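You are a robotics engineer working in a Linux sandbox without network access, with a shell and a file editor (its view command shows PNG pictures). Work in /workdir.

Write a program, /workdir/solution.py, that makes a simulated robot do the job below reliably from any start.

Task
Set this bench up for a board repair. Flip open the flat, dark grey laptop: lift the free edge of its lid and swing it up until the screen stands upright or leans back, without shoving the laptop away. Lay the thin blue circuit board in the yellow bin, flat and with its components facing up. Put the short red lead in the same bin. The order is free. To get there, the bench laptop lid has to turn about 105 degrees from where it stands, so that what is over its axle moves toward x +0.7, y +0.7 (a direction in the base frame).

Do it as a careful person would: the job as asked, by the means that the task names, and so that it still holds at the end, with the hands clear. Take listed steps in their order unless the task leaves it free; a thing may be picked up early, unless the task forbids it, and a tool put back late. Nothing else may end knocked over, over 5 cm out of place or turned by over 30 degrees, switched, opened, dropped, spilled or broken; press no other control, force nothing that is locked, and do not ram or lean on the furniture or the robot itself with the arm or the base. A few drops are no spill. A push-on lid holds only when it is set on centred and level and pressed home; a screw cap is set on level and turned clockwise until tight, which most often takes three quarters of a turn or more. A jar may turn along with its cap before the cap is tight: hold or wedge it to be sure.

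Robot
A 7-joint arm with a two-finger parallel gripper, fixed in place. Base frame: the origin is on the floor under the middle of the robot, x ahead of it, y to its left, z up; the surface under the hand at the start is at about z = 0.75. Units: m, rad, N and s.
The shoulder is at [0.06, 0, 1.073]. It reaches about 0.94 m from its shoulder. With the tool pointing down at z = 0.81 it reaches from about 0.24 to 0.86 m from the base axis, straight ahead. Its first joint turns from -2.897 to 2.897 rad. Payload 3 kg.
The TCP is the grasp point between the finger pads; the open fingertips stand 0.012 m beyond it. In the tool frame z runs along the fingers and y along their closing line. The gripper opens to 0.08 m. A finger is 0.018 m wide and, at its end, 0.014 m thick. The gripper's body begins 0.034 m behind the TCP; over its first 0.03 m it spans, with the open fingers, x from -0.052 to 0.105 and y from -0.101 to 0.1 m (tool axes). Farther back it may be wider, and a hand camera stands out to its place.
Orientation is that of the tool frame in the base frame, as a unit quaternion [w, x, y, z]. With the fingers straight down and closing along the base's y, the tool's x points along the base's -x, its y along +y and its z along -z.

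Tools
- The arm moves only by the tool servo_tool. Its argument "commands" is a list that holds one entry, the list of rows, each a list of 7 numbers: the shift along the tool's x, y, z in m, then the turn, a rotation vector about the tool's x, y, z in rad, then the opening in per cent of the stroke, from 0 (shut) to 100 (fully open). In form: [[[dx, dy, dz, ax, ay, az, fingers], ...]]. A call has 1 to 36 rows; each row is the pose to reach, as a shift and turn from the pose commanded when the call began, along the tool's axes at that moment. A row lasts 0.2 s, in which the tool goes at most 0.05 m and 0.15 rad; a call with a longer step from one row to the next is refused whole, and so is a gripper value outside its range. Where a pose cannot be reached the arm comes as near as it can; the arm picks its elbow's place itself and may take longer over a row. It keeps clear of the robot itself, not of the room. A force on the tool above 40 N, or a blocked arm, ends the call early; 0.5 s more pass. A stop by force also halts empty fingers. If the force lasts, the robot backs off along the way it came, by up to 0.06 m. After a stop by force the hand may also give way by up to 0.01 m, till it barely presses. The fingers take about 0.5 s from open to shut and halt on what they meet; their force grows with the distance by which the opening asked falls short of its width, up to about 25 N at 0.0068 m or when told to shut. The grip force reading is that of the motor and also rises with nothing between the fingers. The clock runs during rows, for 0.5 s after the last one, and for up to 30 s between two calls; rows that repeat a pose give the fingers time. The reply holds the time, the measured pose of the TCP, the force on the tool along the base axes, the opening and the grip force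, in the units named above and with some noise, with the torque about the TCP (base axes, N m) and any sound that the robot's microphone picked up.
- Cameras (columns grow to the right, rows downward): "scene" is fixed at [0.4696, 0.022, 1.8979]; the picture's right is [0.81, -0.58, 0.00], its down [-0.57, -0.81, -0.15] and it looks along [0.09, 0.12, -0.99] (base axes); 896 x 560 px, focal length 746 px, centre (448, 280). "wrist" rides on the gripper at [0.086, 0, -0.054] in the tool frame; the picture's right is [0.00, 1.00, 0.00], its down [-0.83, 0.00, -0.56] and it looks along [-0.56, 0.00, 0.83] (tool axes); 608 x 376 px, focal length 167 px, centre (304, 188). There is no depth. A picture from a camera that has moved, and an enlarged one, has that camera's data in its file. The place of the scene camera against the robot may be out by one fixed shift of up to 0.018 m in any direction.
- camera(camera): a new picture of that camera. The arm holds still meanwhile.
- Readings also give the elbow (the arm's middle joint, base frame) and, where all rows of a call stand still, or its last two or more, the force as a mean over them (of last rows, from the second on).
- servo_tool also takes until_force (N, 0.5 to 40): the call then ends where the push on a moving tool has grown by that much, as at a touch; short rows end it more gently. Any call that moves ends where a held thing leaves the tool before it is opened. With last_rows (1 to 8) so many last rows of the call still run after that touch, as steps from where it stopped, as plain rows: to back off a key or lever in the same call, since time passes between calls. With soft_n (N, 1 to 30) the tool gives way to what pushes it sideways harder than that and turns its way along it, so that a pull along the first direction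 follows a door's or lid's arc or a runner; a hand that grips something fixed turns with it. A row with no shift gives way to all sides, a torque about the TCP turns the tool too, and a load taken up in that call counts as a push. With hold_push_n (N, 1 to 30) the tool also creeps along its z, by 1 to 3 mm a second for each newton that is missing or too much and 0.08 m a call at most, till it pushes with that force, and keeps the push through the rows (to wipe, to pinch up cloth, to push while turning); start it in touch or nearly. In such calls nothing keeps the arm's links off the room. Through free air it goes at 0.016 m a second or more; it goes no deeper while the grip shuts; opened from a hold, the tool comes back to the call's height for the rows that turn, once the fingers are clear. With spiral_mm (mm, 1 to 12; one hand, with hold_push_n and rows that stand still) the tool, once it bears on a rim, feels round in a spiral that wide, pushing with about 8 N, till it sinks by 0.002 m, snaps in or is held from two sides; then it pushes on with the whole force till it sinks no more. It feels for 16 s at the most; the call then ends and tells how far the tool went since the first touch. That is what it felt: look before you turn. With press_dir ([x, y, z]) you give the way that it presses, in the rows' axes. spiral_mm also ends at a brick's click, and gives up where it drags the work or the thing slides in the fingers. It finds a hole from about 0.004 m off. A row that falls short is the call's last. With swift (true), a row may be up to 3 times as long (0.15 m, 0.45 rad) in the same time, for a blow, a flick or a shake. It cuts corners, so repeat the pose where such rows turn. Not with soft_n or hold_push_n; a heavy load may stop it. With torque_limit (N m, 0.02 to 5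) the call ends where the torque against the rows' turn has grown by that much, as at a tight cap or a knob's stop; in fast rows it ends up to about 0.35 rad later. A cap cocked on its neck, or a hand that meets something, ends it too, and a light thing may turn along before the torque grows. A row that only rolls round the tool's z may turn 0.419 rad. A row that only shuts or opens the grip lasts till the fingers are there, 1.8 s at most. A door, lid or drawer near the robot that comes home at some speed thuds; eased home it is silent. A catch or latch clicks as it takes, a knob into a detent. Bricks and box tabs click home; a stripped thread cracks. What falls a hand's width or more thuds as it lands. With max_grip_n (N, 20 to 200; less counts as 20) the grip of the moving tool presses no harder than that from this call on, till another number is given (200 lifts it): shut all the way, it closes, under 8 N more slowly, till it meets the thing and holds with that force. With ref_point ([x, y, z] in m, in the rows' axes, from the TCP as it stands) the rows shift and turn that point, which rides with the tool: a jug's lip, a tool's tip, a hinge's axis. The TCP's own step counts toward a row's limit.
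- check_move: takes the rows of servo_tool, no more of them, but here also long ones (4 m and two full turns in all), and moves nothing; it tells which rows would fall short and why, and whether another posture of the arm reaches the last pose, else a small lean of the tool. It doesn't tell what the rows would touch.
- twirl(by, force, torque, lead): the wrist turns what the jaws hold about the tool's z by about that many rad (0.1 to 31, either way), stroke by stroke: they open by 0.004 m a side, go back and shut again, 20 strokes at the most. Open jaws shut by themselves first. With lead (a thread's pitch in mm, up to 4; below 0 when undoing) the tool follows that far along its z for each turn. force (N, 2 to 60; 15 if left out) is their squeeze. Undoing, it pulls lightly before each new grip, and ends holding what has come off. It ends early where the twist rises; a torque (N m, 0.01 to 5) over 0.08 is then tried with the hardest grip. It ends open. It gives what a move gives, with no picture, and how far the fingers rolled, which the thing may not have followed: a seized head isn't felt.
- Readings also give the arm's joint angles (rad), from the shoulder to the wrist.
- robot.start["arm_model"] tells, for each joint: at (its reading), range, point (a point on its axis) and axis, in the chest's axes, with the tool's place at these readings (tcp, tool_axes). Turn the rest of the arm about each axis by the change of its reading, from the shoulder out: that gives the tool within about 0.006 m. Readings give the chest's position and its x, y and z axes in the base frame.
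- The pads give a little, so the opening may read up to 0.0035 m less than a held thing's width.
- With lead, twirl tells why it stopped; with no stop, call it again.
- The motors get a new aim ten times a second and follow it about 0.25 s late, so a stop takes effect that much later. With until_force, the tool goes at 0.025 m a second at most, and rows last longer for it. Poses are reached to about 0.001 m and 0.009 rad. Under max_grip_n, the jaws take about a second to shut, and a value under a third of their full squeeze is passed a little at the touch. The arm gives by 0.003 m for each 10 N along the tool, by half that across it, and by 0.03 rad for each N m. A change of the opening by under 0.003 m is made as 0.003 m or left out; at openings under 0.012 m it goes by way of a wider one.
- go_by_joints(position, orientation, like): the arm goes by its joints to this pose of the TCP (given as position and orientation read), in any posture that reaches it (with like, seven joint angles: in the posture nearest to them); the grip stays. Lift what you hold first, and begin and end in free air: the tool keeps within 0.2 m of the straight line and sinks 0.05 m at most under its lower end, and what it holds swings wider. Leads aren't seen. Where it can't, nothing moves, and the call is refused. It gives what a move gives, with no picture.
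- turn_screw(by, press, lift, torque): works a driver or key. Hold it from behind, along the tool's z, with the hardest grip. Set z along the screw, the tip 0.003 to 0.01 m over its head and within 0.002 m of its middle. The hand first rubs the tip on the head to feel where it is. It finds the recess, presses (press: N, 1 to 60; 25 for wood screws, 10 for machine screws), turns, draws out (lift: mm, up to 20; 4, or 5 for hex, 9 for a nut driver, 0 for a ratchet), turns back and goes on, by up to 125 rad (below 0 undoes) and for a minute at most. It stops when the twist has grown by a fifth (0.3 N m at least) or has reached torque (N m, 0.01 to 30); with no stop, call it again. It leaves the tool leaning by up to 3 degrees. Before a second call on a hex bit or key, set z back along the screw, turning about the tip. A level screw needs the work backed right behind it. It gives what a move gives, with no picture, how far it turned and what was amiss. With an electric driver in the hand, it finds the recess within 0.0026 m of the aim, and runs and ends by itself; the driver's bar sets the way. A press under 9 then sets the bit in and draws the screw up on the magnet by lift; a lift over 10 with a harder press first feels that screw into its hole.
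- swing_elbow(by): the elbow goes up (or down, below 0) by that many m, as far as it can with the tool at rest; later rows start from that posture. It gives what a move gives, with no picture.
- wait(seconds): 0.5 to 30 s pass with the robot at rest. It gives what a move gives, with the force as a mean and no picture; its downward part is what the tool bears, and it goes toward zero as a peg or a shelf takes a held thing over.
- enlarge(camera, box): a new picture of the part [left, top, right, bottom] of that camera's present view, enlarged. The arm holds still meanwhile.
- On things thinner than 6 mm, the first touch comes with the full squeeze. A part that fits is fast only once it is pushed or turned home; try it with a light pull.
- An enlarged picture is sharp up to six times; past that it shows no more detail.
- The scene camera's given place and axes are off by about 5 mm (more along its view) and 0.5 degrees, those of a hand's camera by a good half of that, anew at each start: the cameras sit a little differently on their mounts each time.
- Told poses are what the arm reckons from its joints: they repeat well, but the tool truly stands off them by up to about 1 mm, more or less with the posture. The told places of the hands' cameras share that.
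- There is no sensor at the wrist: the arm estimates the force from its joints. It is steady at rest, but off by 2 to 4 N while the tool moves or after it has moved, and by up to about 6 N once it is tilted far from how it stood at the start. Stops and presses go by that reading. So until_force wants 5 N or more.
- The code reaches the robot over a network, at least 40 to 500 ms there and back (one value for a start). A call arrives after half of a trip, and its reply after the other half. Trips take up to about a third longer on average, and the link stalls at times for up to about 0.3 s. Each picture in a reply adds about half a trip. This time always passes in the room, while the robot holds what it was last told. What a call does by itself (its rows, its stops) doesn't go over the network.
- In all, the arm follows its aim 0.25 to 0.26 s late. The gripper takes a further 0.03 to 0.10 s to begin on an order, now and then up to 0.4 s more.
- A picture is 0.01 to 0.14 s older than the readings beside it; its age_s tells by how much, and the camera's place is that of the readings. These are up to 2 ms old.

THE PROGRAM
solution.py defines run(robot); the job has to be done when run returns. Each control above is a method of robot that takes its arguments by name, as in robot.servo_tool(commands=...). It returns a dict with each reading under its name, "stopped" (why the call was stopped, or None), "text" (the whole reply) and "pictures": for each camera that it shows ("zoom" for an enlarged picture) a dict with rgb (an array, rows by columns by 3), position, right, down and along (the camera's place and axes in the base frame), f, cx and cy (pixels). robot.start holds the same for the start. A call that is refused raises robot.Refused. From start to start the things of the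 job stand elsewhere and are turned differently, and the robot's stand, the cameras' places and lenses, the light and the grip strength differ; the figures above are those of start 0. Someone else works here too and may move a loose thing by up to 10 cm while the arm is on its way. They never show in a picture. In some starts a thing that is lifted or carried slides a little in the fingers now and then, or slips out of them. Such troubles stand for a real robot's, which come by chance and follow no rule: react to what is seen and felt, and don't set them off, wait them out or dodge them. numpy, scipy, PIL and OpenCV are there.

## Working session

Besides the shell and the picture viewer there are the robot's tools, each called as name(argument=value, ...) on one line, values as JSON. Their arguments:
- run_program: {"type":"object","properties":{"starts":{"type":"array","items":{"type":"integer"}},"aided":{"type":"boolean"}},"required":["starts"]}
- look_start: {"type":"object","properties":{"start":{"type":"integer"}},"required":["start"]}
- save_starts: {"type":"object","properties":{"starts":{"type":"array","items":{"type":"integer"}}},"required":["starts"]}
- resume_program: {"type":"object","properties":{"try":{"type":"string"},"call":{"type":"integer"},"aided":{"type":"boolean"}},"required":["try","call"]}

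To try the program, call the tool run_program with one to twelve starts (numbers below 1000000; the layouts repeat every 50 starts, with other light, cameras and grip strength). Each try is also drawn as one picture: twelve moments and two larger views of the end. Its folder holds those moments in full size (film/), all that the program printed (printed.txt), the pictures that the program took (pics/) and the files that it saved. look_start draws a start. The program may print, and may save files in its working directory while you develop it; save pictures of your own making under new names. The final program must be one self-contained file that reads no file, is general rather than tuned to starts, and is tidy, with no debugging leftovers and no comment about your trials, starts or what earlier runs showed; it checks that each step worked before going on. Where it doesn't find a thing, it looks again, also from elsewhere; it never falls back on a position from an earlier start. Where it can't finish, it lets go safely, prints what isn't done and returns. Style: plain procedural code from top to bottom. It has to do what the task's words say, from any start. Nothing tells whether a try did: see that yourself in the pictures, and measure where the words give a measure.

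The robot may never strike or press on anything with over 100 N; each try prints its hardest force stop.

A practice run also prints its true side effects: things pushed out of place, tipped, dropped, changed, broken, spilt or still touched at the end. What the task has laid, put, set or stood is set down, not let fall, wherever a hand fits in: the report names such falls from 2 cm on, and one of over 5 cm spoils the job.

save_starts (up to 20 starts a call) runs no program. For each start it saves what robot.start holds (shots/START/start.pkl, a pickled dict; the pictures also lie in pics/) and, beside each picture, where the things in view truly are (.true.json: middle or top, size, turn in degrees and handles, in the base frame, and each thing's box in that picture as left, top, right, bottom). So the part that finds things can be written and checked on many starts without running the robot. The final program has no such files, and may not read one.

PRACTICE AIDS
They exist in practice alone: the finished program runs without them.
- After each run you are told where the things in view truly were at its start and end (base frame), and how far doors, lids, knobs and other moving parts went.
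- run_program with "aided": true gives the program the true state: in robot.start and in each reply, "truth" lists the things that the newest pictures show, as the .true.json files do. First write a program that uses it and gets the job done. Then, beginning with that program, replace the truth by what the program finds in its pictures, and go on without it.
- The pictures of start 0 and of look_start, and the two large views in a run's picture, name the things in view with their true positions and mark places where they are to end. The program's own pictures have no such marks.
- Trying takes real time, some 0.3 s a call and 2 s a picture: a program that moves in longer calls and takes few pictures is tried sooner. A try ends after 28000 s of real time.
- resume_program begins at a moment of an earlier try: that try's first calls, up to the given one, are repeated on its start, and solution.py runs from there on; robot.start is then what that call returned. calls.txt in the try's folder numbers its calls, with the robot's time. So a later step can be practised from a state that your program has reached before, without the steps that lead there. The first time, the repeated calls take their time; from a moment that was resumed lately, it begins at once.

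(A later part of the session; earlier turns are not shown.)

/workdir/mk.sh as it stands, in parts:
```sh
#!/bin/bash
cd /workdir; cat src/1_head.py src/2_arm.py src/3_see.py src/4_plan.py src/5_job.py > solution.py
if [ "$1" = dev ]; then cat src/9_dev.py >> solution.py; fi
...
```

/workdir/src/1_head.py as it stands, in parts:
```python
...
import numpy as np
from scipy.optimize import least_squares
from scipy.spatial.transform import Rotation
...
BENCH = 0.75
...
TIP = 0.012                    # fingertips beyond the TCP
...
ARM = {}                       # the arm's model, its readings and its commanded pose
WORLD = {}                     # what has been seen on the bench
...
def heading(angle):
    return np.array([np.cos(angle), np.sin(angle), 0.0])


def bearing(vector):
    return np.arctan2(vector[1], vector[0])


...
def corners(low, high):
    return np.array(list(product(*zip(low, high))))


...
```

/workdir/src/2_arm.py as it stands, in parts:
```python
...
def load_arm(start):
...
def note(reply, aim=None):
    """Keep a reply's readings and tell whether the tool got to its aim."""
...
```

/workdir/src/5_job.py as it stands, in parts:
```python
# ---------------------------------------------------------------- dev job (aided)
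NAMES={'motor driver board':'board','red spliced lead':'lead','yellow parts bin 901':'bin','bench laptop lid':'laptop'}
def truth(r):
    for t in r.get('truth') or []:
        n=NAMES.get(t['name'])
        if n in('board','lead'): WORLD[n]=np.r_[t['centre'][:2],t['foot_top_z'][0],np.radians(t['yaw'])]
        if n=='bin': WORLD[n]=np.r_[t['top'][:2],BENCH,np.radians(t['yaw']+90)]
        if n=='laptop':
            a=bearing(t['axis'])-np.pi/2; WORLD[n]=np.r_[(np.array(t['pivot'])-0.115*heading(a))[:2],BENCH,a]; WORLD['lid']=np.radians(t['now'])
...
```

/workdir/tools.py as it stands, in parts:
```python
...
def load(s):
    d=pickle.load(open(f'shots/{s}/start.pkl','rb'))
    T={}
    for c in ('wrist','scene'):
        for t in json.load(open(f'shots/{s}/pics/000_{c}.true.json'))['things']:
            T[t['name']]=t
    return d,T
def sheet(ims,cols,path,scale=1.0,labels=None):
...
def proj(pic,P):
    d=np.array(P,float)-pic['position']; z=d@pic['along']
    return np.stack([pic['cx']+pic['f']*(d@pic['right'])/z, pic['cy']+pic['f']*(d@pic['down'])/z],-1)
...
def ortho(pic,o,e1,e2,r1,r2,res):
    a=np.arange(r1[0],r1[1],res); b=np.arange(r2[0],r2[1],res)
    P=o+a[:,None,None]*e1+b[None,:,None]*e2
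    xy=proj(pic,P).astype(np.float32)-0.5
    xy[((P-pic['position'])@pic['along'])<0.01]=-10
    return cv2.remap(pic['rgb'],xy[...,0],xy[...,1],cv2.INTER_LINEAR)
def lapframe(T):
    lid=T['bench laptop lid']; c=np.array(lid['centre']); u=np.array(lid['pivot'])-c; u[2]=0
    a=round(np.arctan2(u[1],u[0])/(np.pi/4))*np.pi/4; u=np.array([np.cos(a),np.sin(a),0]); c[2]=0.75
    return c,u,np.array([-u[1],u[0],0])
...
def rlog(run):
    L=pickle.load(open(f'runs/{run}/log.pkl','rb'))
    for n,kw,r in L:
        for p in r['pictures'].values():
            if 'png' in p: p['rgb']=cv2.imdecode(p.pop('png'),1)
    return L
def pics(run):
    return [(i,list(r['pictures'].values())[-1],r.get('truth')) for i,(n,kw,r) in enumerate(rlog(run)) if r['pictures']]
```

View /workdir/pics/a.png

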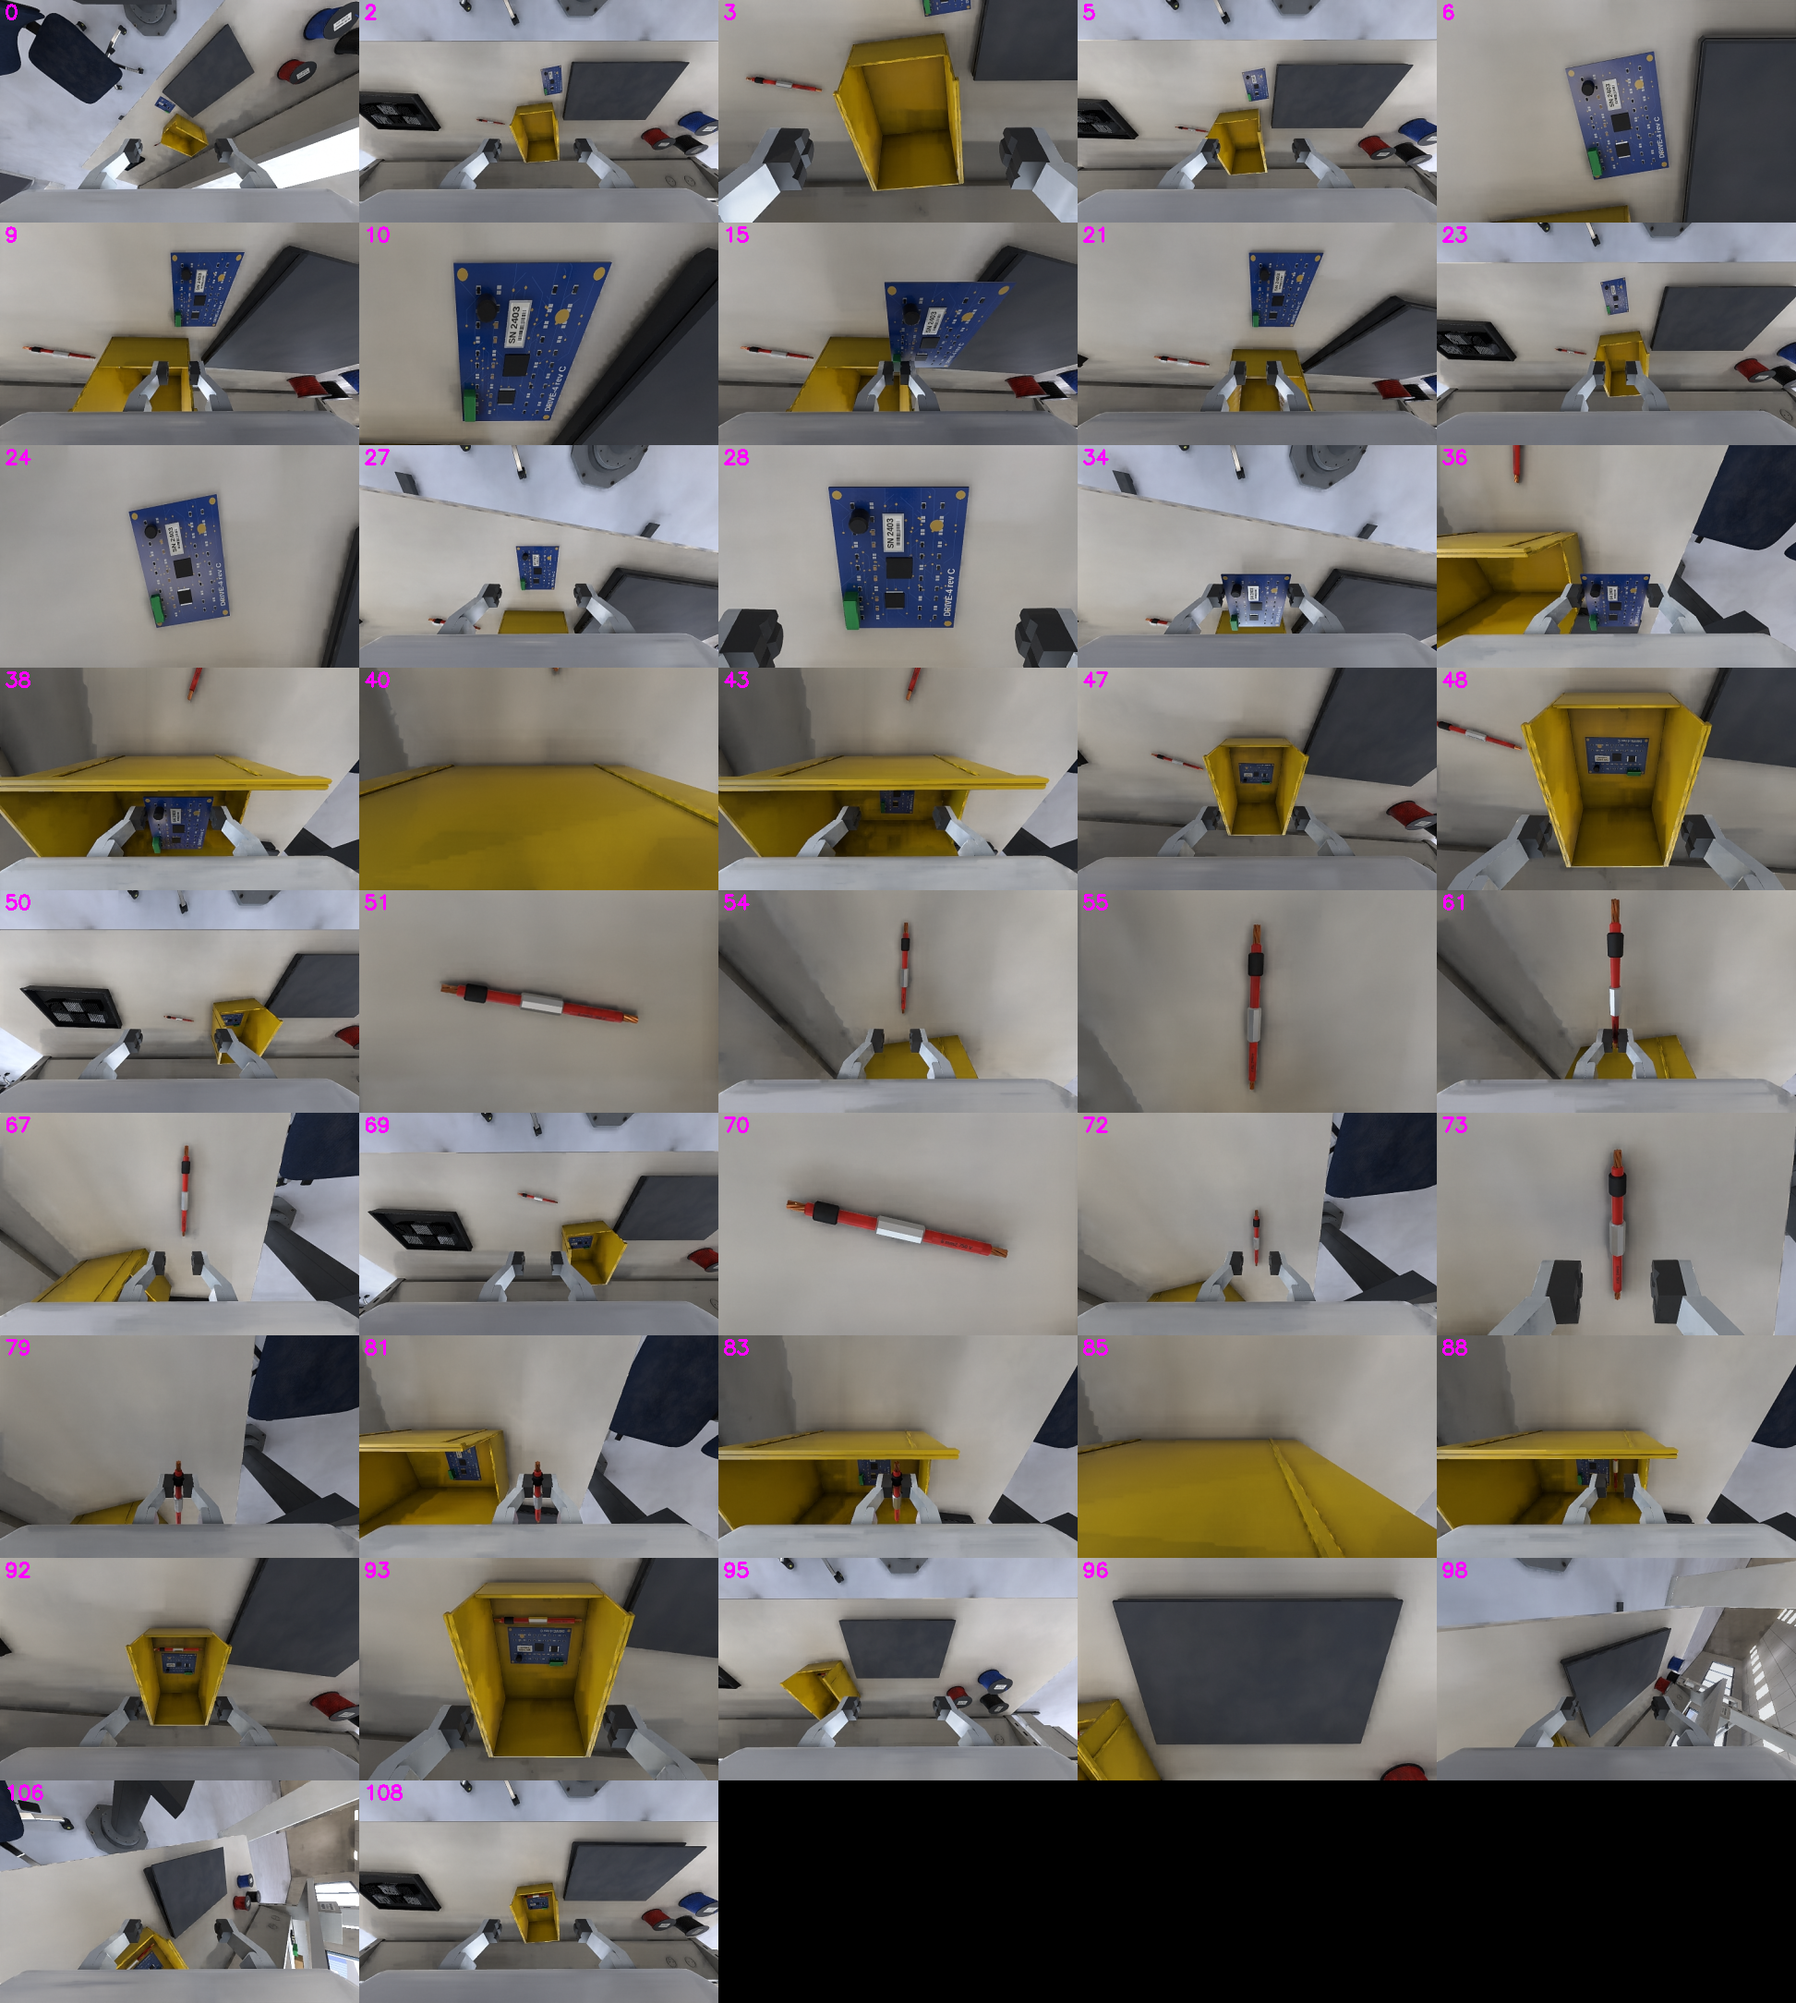

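View /workdir/pics/b.png

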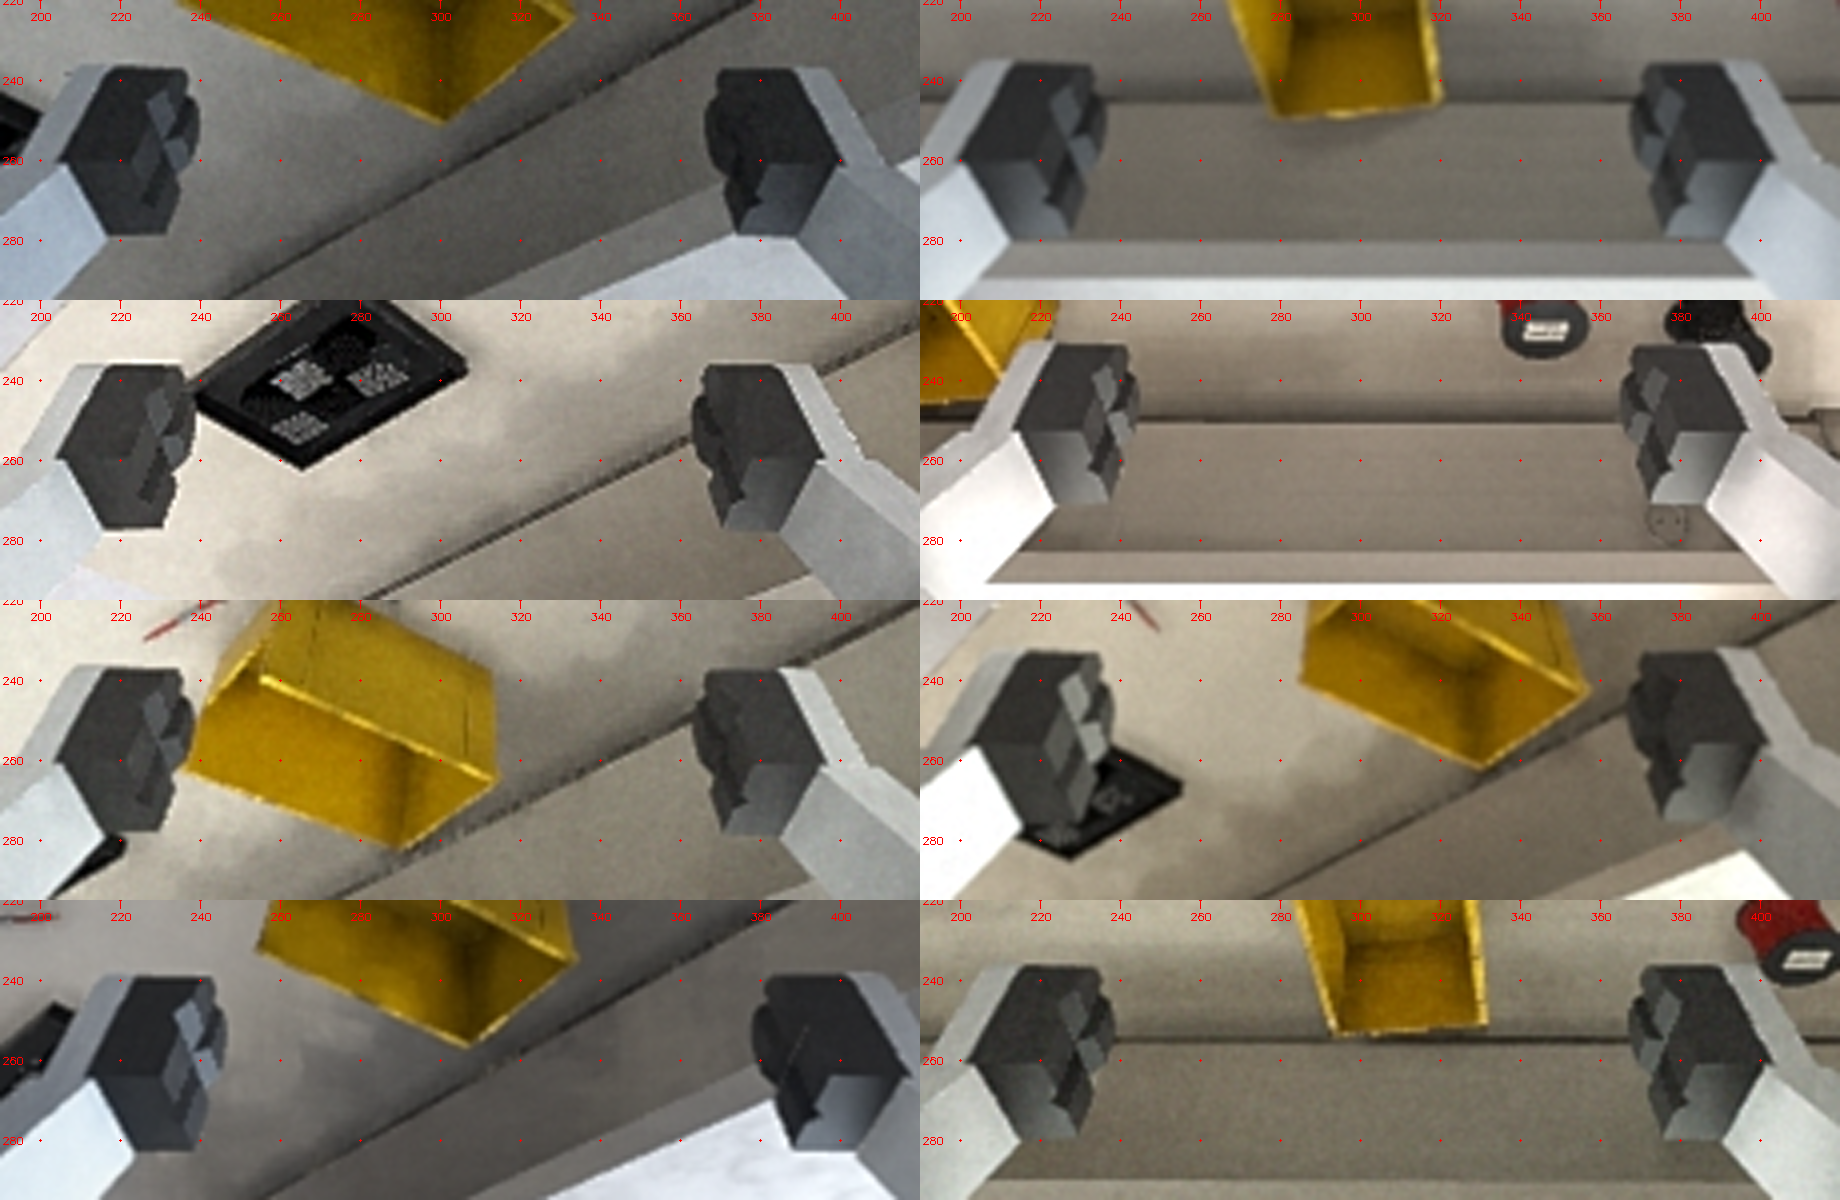

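```bash
cd /workdir && python3 -c "
from tools import *
P={i:(p,t) for i,p,t in pics('008_start6')}
def T(t,n): return [x for x in t if x['name']==n][0]
ims=[]
for i in (70,55,51,73):
    p,t=P[i]; l=T(t,'red spliced lead'); a=np.radians(l['yaw']); e=np.array([np.cos(a),np.sin(a),0]); n=np.array([e[1],-e[0],0])
    o=ortho(p,np.array(l['centre']),n,e,(-0.015,0.015),(-0.08,0.08),0.0001)
    for x in range(0,1600,100): cv2.line(o,(x,0),(x,20),(0,0,255),1); cv2.putText(o,str((x-800)//10),(x+2,30),0,0.4,(0,0,255),1)
    ims.append(o)
p,t=P[28]; l=T(t,'motor driver board'); a=np.radians(l['yaw']); e=np.array([np.cos(a),np.sin(a),0]); n=np.array([e[1],-e[0],0]); c=np.array(l['centre']); c[2]=.7516
o=ortho(p,c,n,e,(-0.045,0.045),(-0.08,0.08),0.0001)
cv2.imwrite('pics/a.png',np.vstack(ims+[o])[:,:,::-1])
sheet([P[3][0]['rgb'],P[48][0]['rgb'],P[73][0]['rgb'],P[36][0]['rgb']],2,'pics/b.png',1.6)
"
```

```text
(no output)
```

View /workdir/pics/a.png

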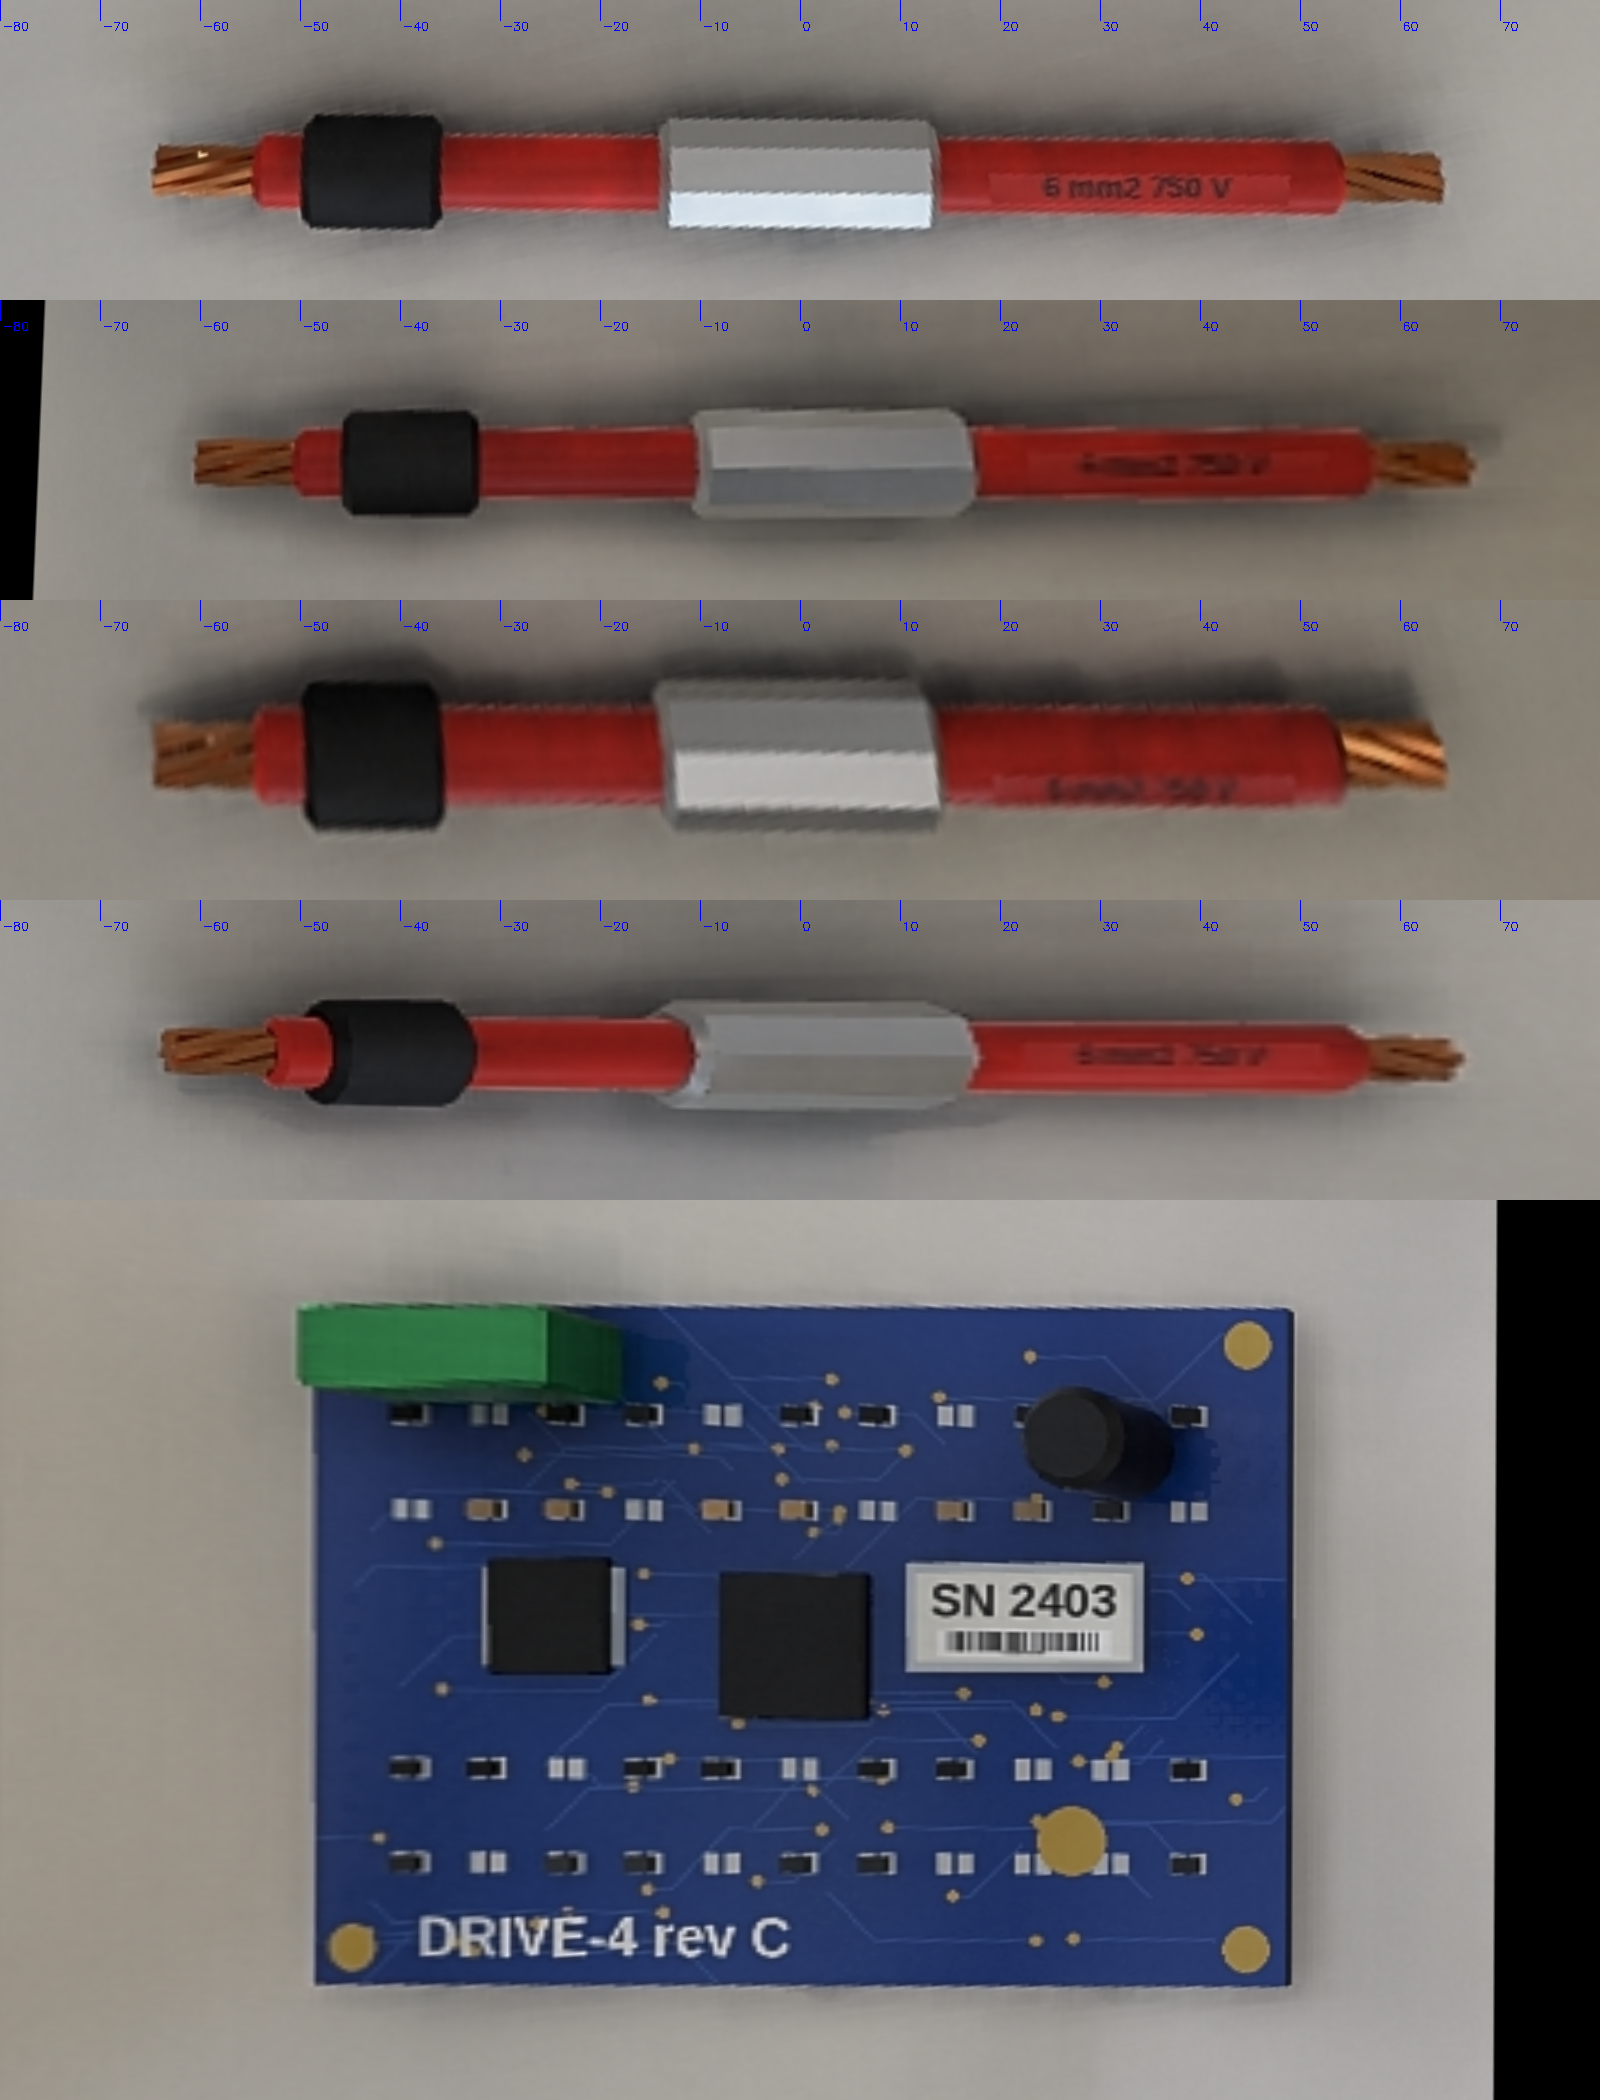

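View /workdir/pics/b.png

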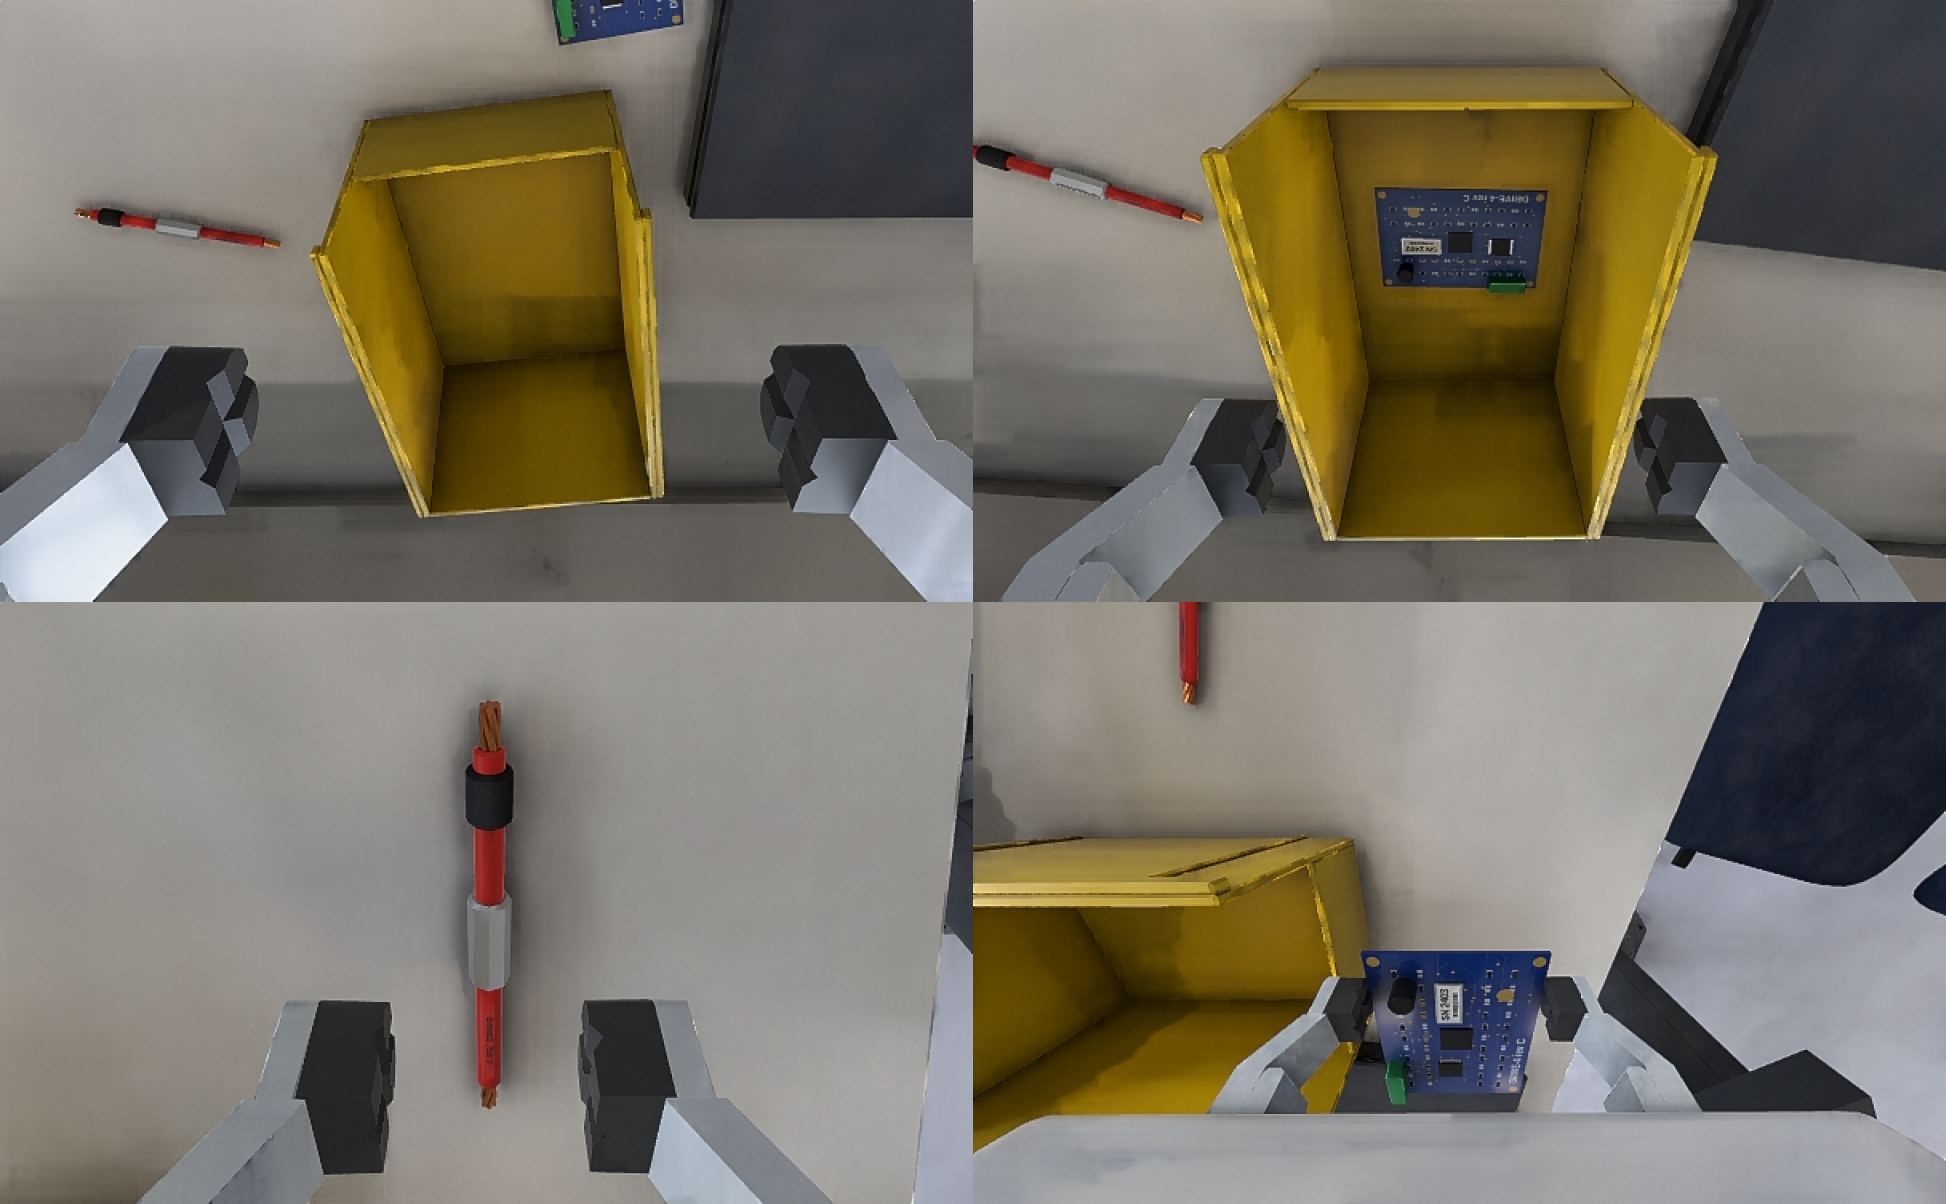

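```bash
cd /workdir && sed -i 's/from scipy.optimize import least_squares/from scipy.ndimage import map_coordinates\nfrom scipy.optimize import minimize/' src/1_head.py && cat > src/3_see.py <<'EOF'

# ---------------------------------------------------------------- pictures

def project(picture, points):
    offsets = points - picture["position"]
    depth = np.maximum(offsets @ picture["along"], 0.005)[..., None]
    slopes = offsets @ np.column_stack([picture["right"], picture["down"]]) / depth
    return picture["f"] * slopes + [picture["cx"], picture["cy"]]


def sample(image, pixels):
    """An image's values at some pixels; NaN beyond its border."""
    return map_coordinates(image, [pixels[..., 1] - 0.5, pixels[..., 0] - 0.5], order=1, cval=np.nan)


def silhouette(picture, solids):
    mask = np.zeros(picture["rgb"].shape[:2], np.uint8)
    for solid in solids:
        cv2.fillConvexPoly(mask, cv2.convexHull(project(picture, solid).astype(np.int32)), 1)
    return mask > 0


def develop(picture):
    """Add colour images to a wrist picture, blank where the hand is in the way."""
    place, frame = ARM["place"], ARM["frame"]
    picture = dict(picture, position=picture["position"] + frame @ ARM["lens_shift"])
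    finger = np.vstack([corners([-0.01, -0.001, -0.007], [0.01, 0.015, TIP + 0.001]),
                        corners([-0.012, 0.008, -0.036], [0.012, 0.027, -0.02])]) + [0, ARM["opening"] / 2, 0]
    hand = [finger, finger * [1, -1, 1], corners([-0.02, -0.2, -0.07], [0.02, 0.2, -0.031])]
    rgb = picture["rgb"].astype(np.float32) / WORLD.get("tint", 1)
    rgb[silhouette(picture, [place + part @ frame.T for part in hand])] = np.nan
    red, green, blue = np.moveaxis(rgb / (rgb.max(-1, keepdims=True) + 25), -1, 0)
    picture.update(
        dark=-np.log(rgb.mean(-1) + 10), warm=red - blue,
        yellow=np.clip((np.minimum(red, green) - blue - 0.1) / 0.25, 0, 1),
        blue=np.clip((blue - np.maximum(red, green) - 0.08) / 0.25, 0, 1),
        green=np.clip((green - np.maximum(red, blue) - 0.05) / 0.15, 0, 1),
        red=np.clip((red - green - np.maximum(green - blue, 0) - 0.08) / 0.3, 0, 1))
    return picture


def look(robot):
    return develop(robot.camera(camera="wrist")["pictures"]["wrist"])


def look_closer(robot, picture, points):
    """An enlarged picture of the part of the present view that holds these points."""
    pixels, size = project(picture, points), np.array(picture["rgb"].shape[1::-1])
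    low = np.clip(pixels.min(0) - 20, 0, size - 40)
    high = np.clip(pixels.max(0) + 20, low + 40, size)
    return develop(robot.enlarge(camera="wrist", box=[int(x) for x in (*low, *high)])["pictures"]["zoom"])


def outline_steps(picture, colour, solids, reach):
    """By how much a colour is stronger just inside than just outside, all round some convex solids."""
    pixels, normals = [], []
    for solid in solids:
        hull = project(picture, solid)
        hull = hull[cv2.convexHull(hull.astype(np.float32), returnPoints=False)[:, 0]]
        sides = np.roll(hull, -1, 0) - hull
        lengths = np.linalg.norm(sides, axis=1) + 1e-9
        ends = np.cumsum(lengths)
        marks = (np.arange(120) + 0.5) / 120 * ends[-1]
        side = np.searchsorted(ends, marks)
        along = sides[side] / lengths[side, None]
        pixels.append(hull[side] + along * (marks - ends[side] + lengths[side])[:, None])
        normals.append(along[:, ::-1] * [1, -1])
    offsets = reach * np.array([0.25, 0.55, 1.0])[:, None, None] * np.vstack(normals)
    steps = sample(picture[colour], np.vstack(pixels) - offsets) - sample(picture[colour], np.vstack(pixels) + offsets)
    return steps.mean(0)


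def fit_outline(picture, colour, solids_of, guess, doubt):
    """The numbers near a guess that put solids on their outlines, and the share of outline that is seen."""
    def mismatch(numbers, reach):
        return -np.nansum(np.tanh(outline_steps(picture, colour, solids_of(numbers), reach)))

    pixels = [project(picture, np.vstack(solids_of(guess + change))) for change in (0, *np.diag(doubt))]
    widest = max(np.linalg.norm(moved - pixels[0], axis=1).mean() for moved in pixels[1:]) + 2
    for reach in np.geomspace(widest, 2, 4):
        simplex = np.vstack([guess, guess + np.diag(doubt) * 0.5 * reach / widest])
        guess = minimize(mismatch, guess, (reach,), "Nelder-Mead",
                         options=dict(initial_simplex=simplex, maxfev=25 * len(guess))).x
    return guess, np.mean(outline_steps(picture, colour, solids_of(guess), 3) > 0.15)


def calibrate(picture):
    """Find how the hand camera sits on its mount, from where it shows the finger pads."""
    pad = PAD + [0, ARM["opening"] / 2, 0]

    def pads(shift):
        return [ARM["place"] + (pad * [1, side, 1] - shift) @ ARM["frame"].T for side in (1, -1)]

    whole = dict(picture, dark=-np.log(picture["rgb"].mean(-1) + 10))
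    fits = [fit_outline(whole, "dark", pads, guess, [0.004] * 3) for guess in corners([-0.003] * 3, [0.003] * 3)]
    ARM["lens_shift"] = ARM["lens_shift"] + max(fits, key=lambda fit: fit[1])[0]
    return fits

PAD = corners([-0.009, 0, -0.006], [0.009, 0.0085, TIP])
EOF
cat > vt.py <<'EOF'
# offline helpers for vision tests
from tools import *
import time
src=''.join(open(f'src/{n}').read() for n in ('1_head.py','2_arm.py','3_see.py','4_plan.py'))
exec(src)
NAMES={'motor driver board':'board','red spliced lead':'lead','yellow parts bin 901':'bin','bench laptop lid':'laptop'}
def tposes(T):
    W={}
    for t in (T.values() if isinstance(T,dict) else T or []):
        n=NAMES.get(t['name'])
        if n in('board','lead'): W[n]=np.r_[t['centre'][:2],t['foot_top_z'][0],np.radians(t['yaw'])]
        if n=='bin': W[n]=np.r_[t['top'][:2],BENCH,np.radians(t['yaw']+90)]
        if n=='laptop':
            a=bearing(t['axis'])-np.pi/2; W[n]=np.r_[(np.array(t['pivot'])-0.115*heading(a))[:2],BENCH,a]; W['lid']=np.radians(t['now'])
    return W
def draw(pic,solids,k=1,im=None,col=(255,0,255)):
    if im is None: im=cv2.resize(np.ascontiguousarray(pic['rgb']),None,fx=k,fy=k,interpolation=cv2.INTER_CUBIC)
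    for s in solids: cv2.polylines(im,[cv2.convexHull((project(pic,s)*k*16-8).astype(np.int32))],True,col,1,cv2.LINE_AA,4)
    return im
def replay(run):
    """yield (idx, kind, raw picture, truth poses) with ARM set as at that time"""
    L=rlog(run); load_arm(L[0][2]); WORLD.clear()
    for i,(n,kw,r) in enumerate(L):
        if 'position' in r: note(r)
        for k,p in r['pictures'].items():
            if k!='scene' and kw.get('camera')!='scene': yield i,k,p,tposes(r.get('truth'))
EOF
cat > t1.py <<'EOF'
from vt import *
ims=[];S=[]
for s in range(20):
    d,T=load(s); load_arm(d); t=time.time()
    fits=calibrate(develop(d['pictures']['wrist']))
    print(s,ARM['lens_shift']*1000,np.round([f[1] for f in fits],2),np.round([np.linalg.norm(f[0]-ARM['lens_shift'])*1000 for f in fits],1),round(time.time()-t,1),d['pictures']['wrist']['f']); S.append(ARM['lens_shift'])
    p=develop(d['pictures']['wrist']); pad=PAD+[0,ARM['opening']/2,0]
    p['rgb']=p['rgb'].copy(); m=np.isnan(p['dark']).astype(np.uint8); p['rgb'][(m-cv2.erode(m,None))>0]=(0,255,0)
    ims.append(draw(p,[ARM['place']+(pad*[1,q,1])@ARM['frame'].T for q in (1,-1)],3)[660:1080,330:1500])
print(np.mean(S,0)*1000,np.std(S,0)*1000)
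sheet(ims[:8],2,'pics/a.png',0.85)
EOF
python3 t1.py
```

```text
0 [ 0.3793 -0.1331 -0.4914] [0.83 0.83 0.83 0.83 0.83 0.83 0.83 0.83] [0. 0. 0. 0. 0. 0. 0. 0.] 0.4 166.6
1 [ 1.6421 -0.6869 -0.535 ] [0.82 0.82 0.82 0.82 0.82 0.82 0.82 0.82] [0. 0. 0. 0. 0. 0. 0. 0.] 0.4 166.6
2 [-2.8987  0.3659  1.1545] [0.7 0.7 0.7 0.7 0.7 0.7 0.7 0.7] [0. 0. 0. 0. 0. 0. 0. 0.] 0.4 166.6
3 [ 0.0536  2.4016 -1.5379] [0.6  0.6  0.6  0.6  0.6  0.41 0.6  0.6 ] [0.  0.  0.  0.  0.  9.9 0.  0. ] 0.4 166.6
4 [-1.094  -0.4181  1.0865] [0.78 0.78 0.78 0.78 0.78 0.78 0.78 0.78] [0. 0. 0. 0. 0. 0. 0. 0.] 0.4 166.6
5 [ 1.5301  0.9732 -2.3236] [0.75 0.75 0.75 0.75 0.75 0.75 0.75 0.75] [0. 0. 0. 0. 0. 0. 0. 0.] 0.4 166.6
6 [ 4.7158 -0.7646 -2.9364] [0.56 0.56 0.56 0.56 0.56 0.56 0.56 0.56] [0. 0. 0. 0. 0. 0. 0. 0.] 0.4 166.6
7 [-1.738   1.4678  0.7002] [0.75 0.75 0.75 0.75 0.75 0.75 0.75 0.75] [0. 0. 0. 0. 0. 0. 0. 0.] 0.4 166.6
8 [ 1.3902 -1.6053 -6.6136] [0.63 0.63 0.41 0.63 0.63 0.63 0.63 0.41] [0.  0.  7.5 0.  0.  0.  0.  7.5] 0.4 166.6
9 [ 1.4789  1.1004 -1.6672] [0.74 0.74 0.74 0.74 0.74 0.74 0.74 0.74] [0. 0. 0. 0. 0. 0. 0. 0.] 0.4 166.6
10 [-0.3274  0.7378 -2.9004] [0.76 0.76 0.76 0.76 0.76 0.76 0.76 0.76] [0. 0. 0. 0. 0. 0. 0. 0.] 0.4 166.6
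11 [ 2.2067  1.1473 -0.1635] [0.56 0.56 0.56 0.56 0.56 0.56 0.56 0.56] [0.  0.1 0.  0.  0.  0.  0.  0. ] 0.4 166.6
12 [-0.7733 -2.5879 -0.0079] [0.66 0.66 0.66 0.66 0.66 0.66 0.53 0.53] [ 0.   0.   0.   0.   0.   0.  10.6 10.6] 0.4 166.6
13 [-1.6001 -1.2579  1.4642] [0.58 0.58 0.58 0.58 0.58 0.58 0.41 0.58] [ 0.   0.   0.   0.   0.   0.  11.2  0. ] 0.4 166.6
14 [-1.8991 -5.5397  2.6478] [0.8  0.8  0.44 0.8  0.8  0.8  0.8  0.8 ] [0.  0.  9.1 0.  0.  0.  0.  0. ] 0.4 166.6
15 [ 2.1081 -0.0036  0.42  ] [0.78 0.78 0.78 0.78 0.78 0.78 0.78 0.78] [0. 0. 0. 0. 0. 0. 0. 0.] 0.4 166.6
16 [ 2.2153 -0.7767  1.7949] [0.68 0.68 0.68 0.68 0.68 0.68 0.68 0.68] [0. 0. 0. 0. 0. 0. 0. 0.] 0.4 166.6
17 [ 1.8002  2.1696 -6.4336] [0.75 0.75 0.75 0.75 0.75 0.75 0.75 0.75] [0. 0. 0. 0. 0. 0. 0. 0.] 0.4 166.6
18 [-1.3063 -2.039   0.2857] [0.68 0.68 0.68 0.68 0.68 0.68 0.68 0.68] [0.  0.  0.  0.1 0.  0.1 0.  0. ] 0.4 166.6
19 [-1.8385 -0.1262  0.0193] [0.67 0.67 0.67 0.67 0.67 0.67 0.67 0.67] [0. 0. 0. 0. 0. 0. 0. 0.] 0.4 166.6
[ 0.3022 -0.2788 -0.8019] [1.8942 1.772  2.4088]
```

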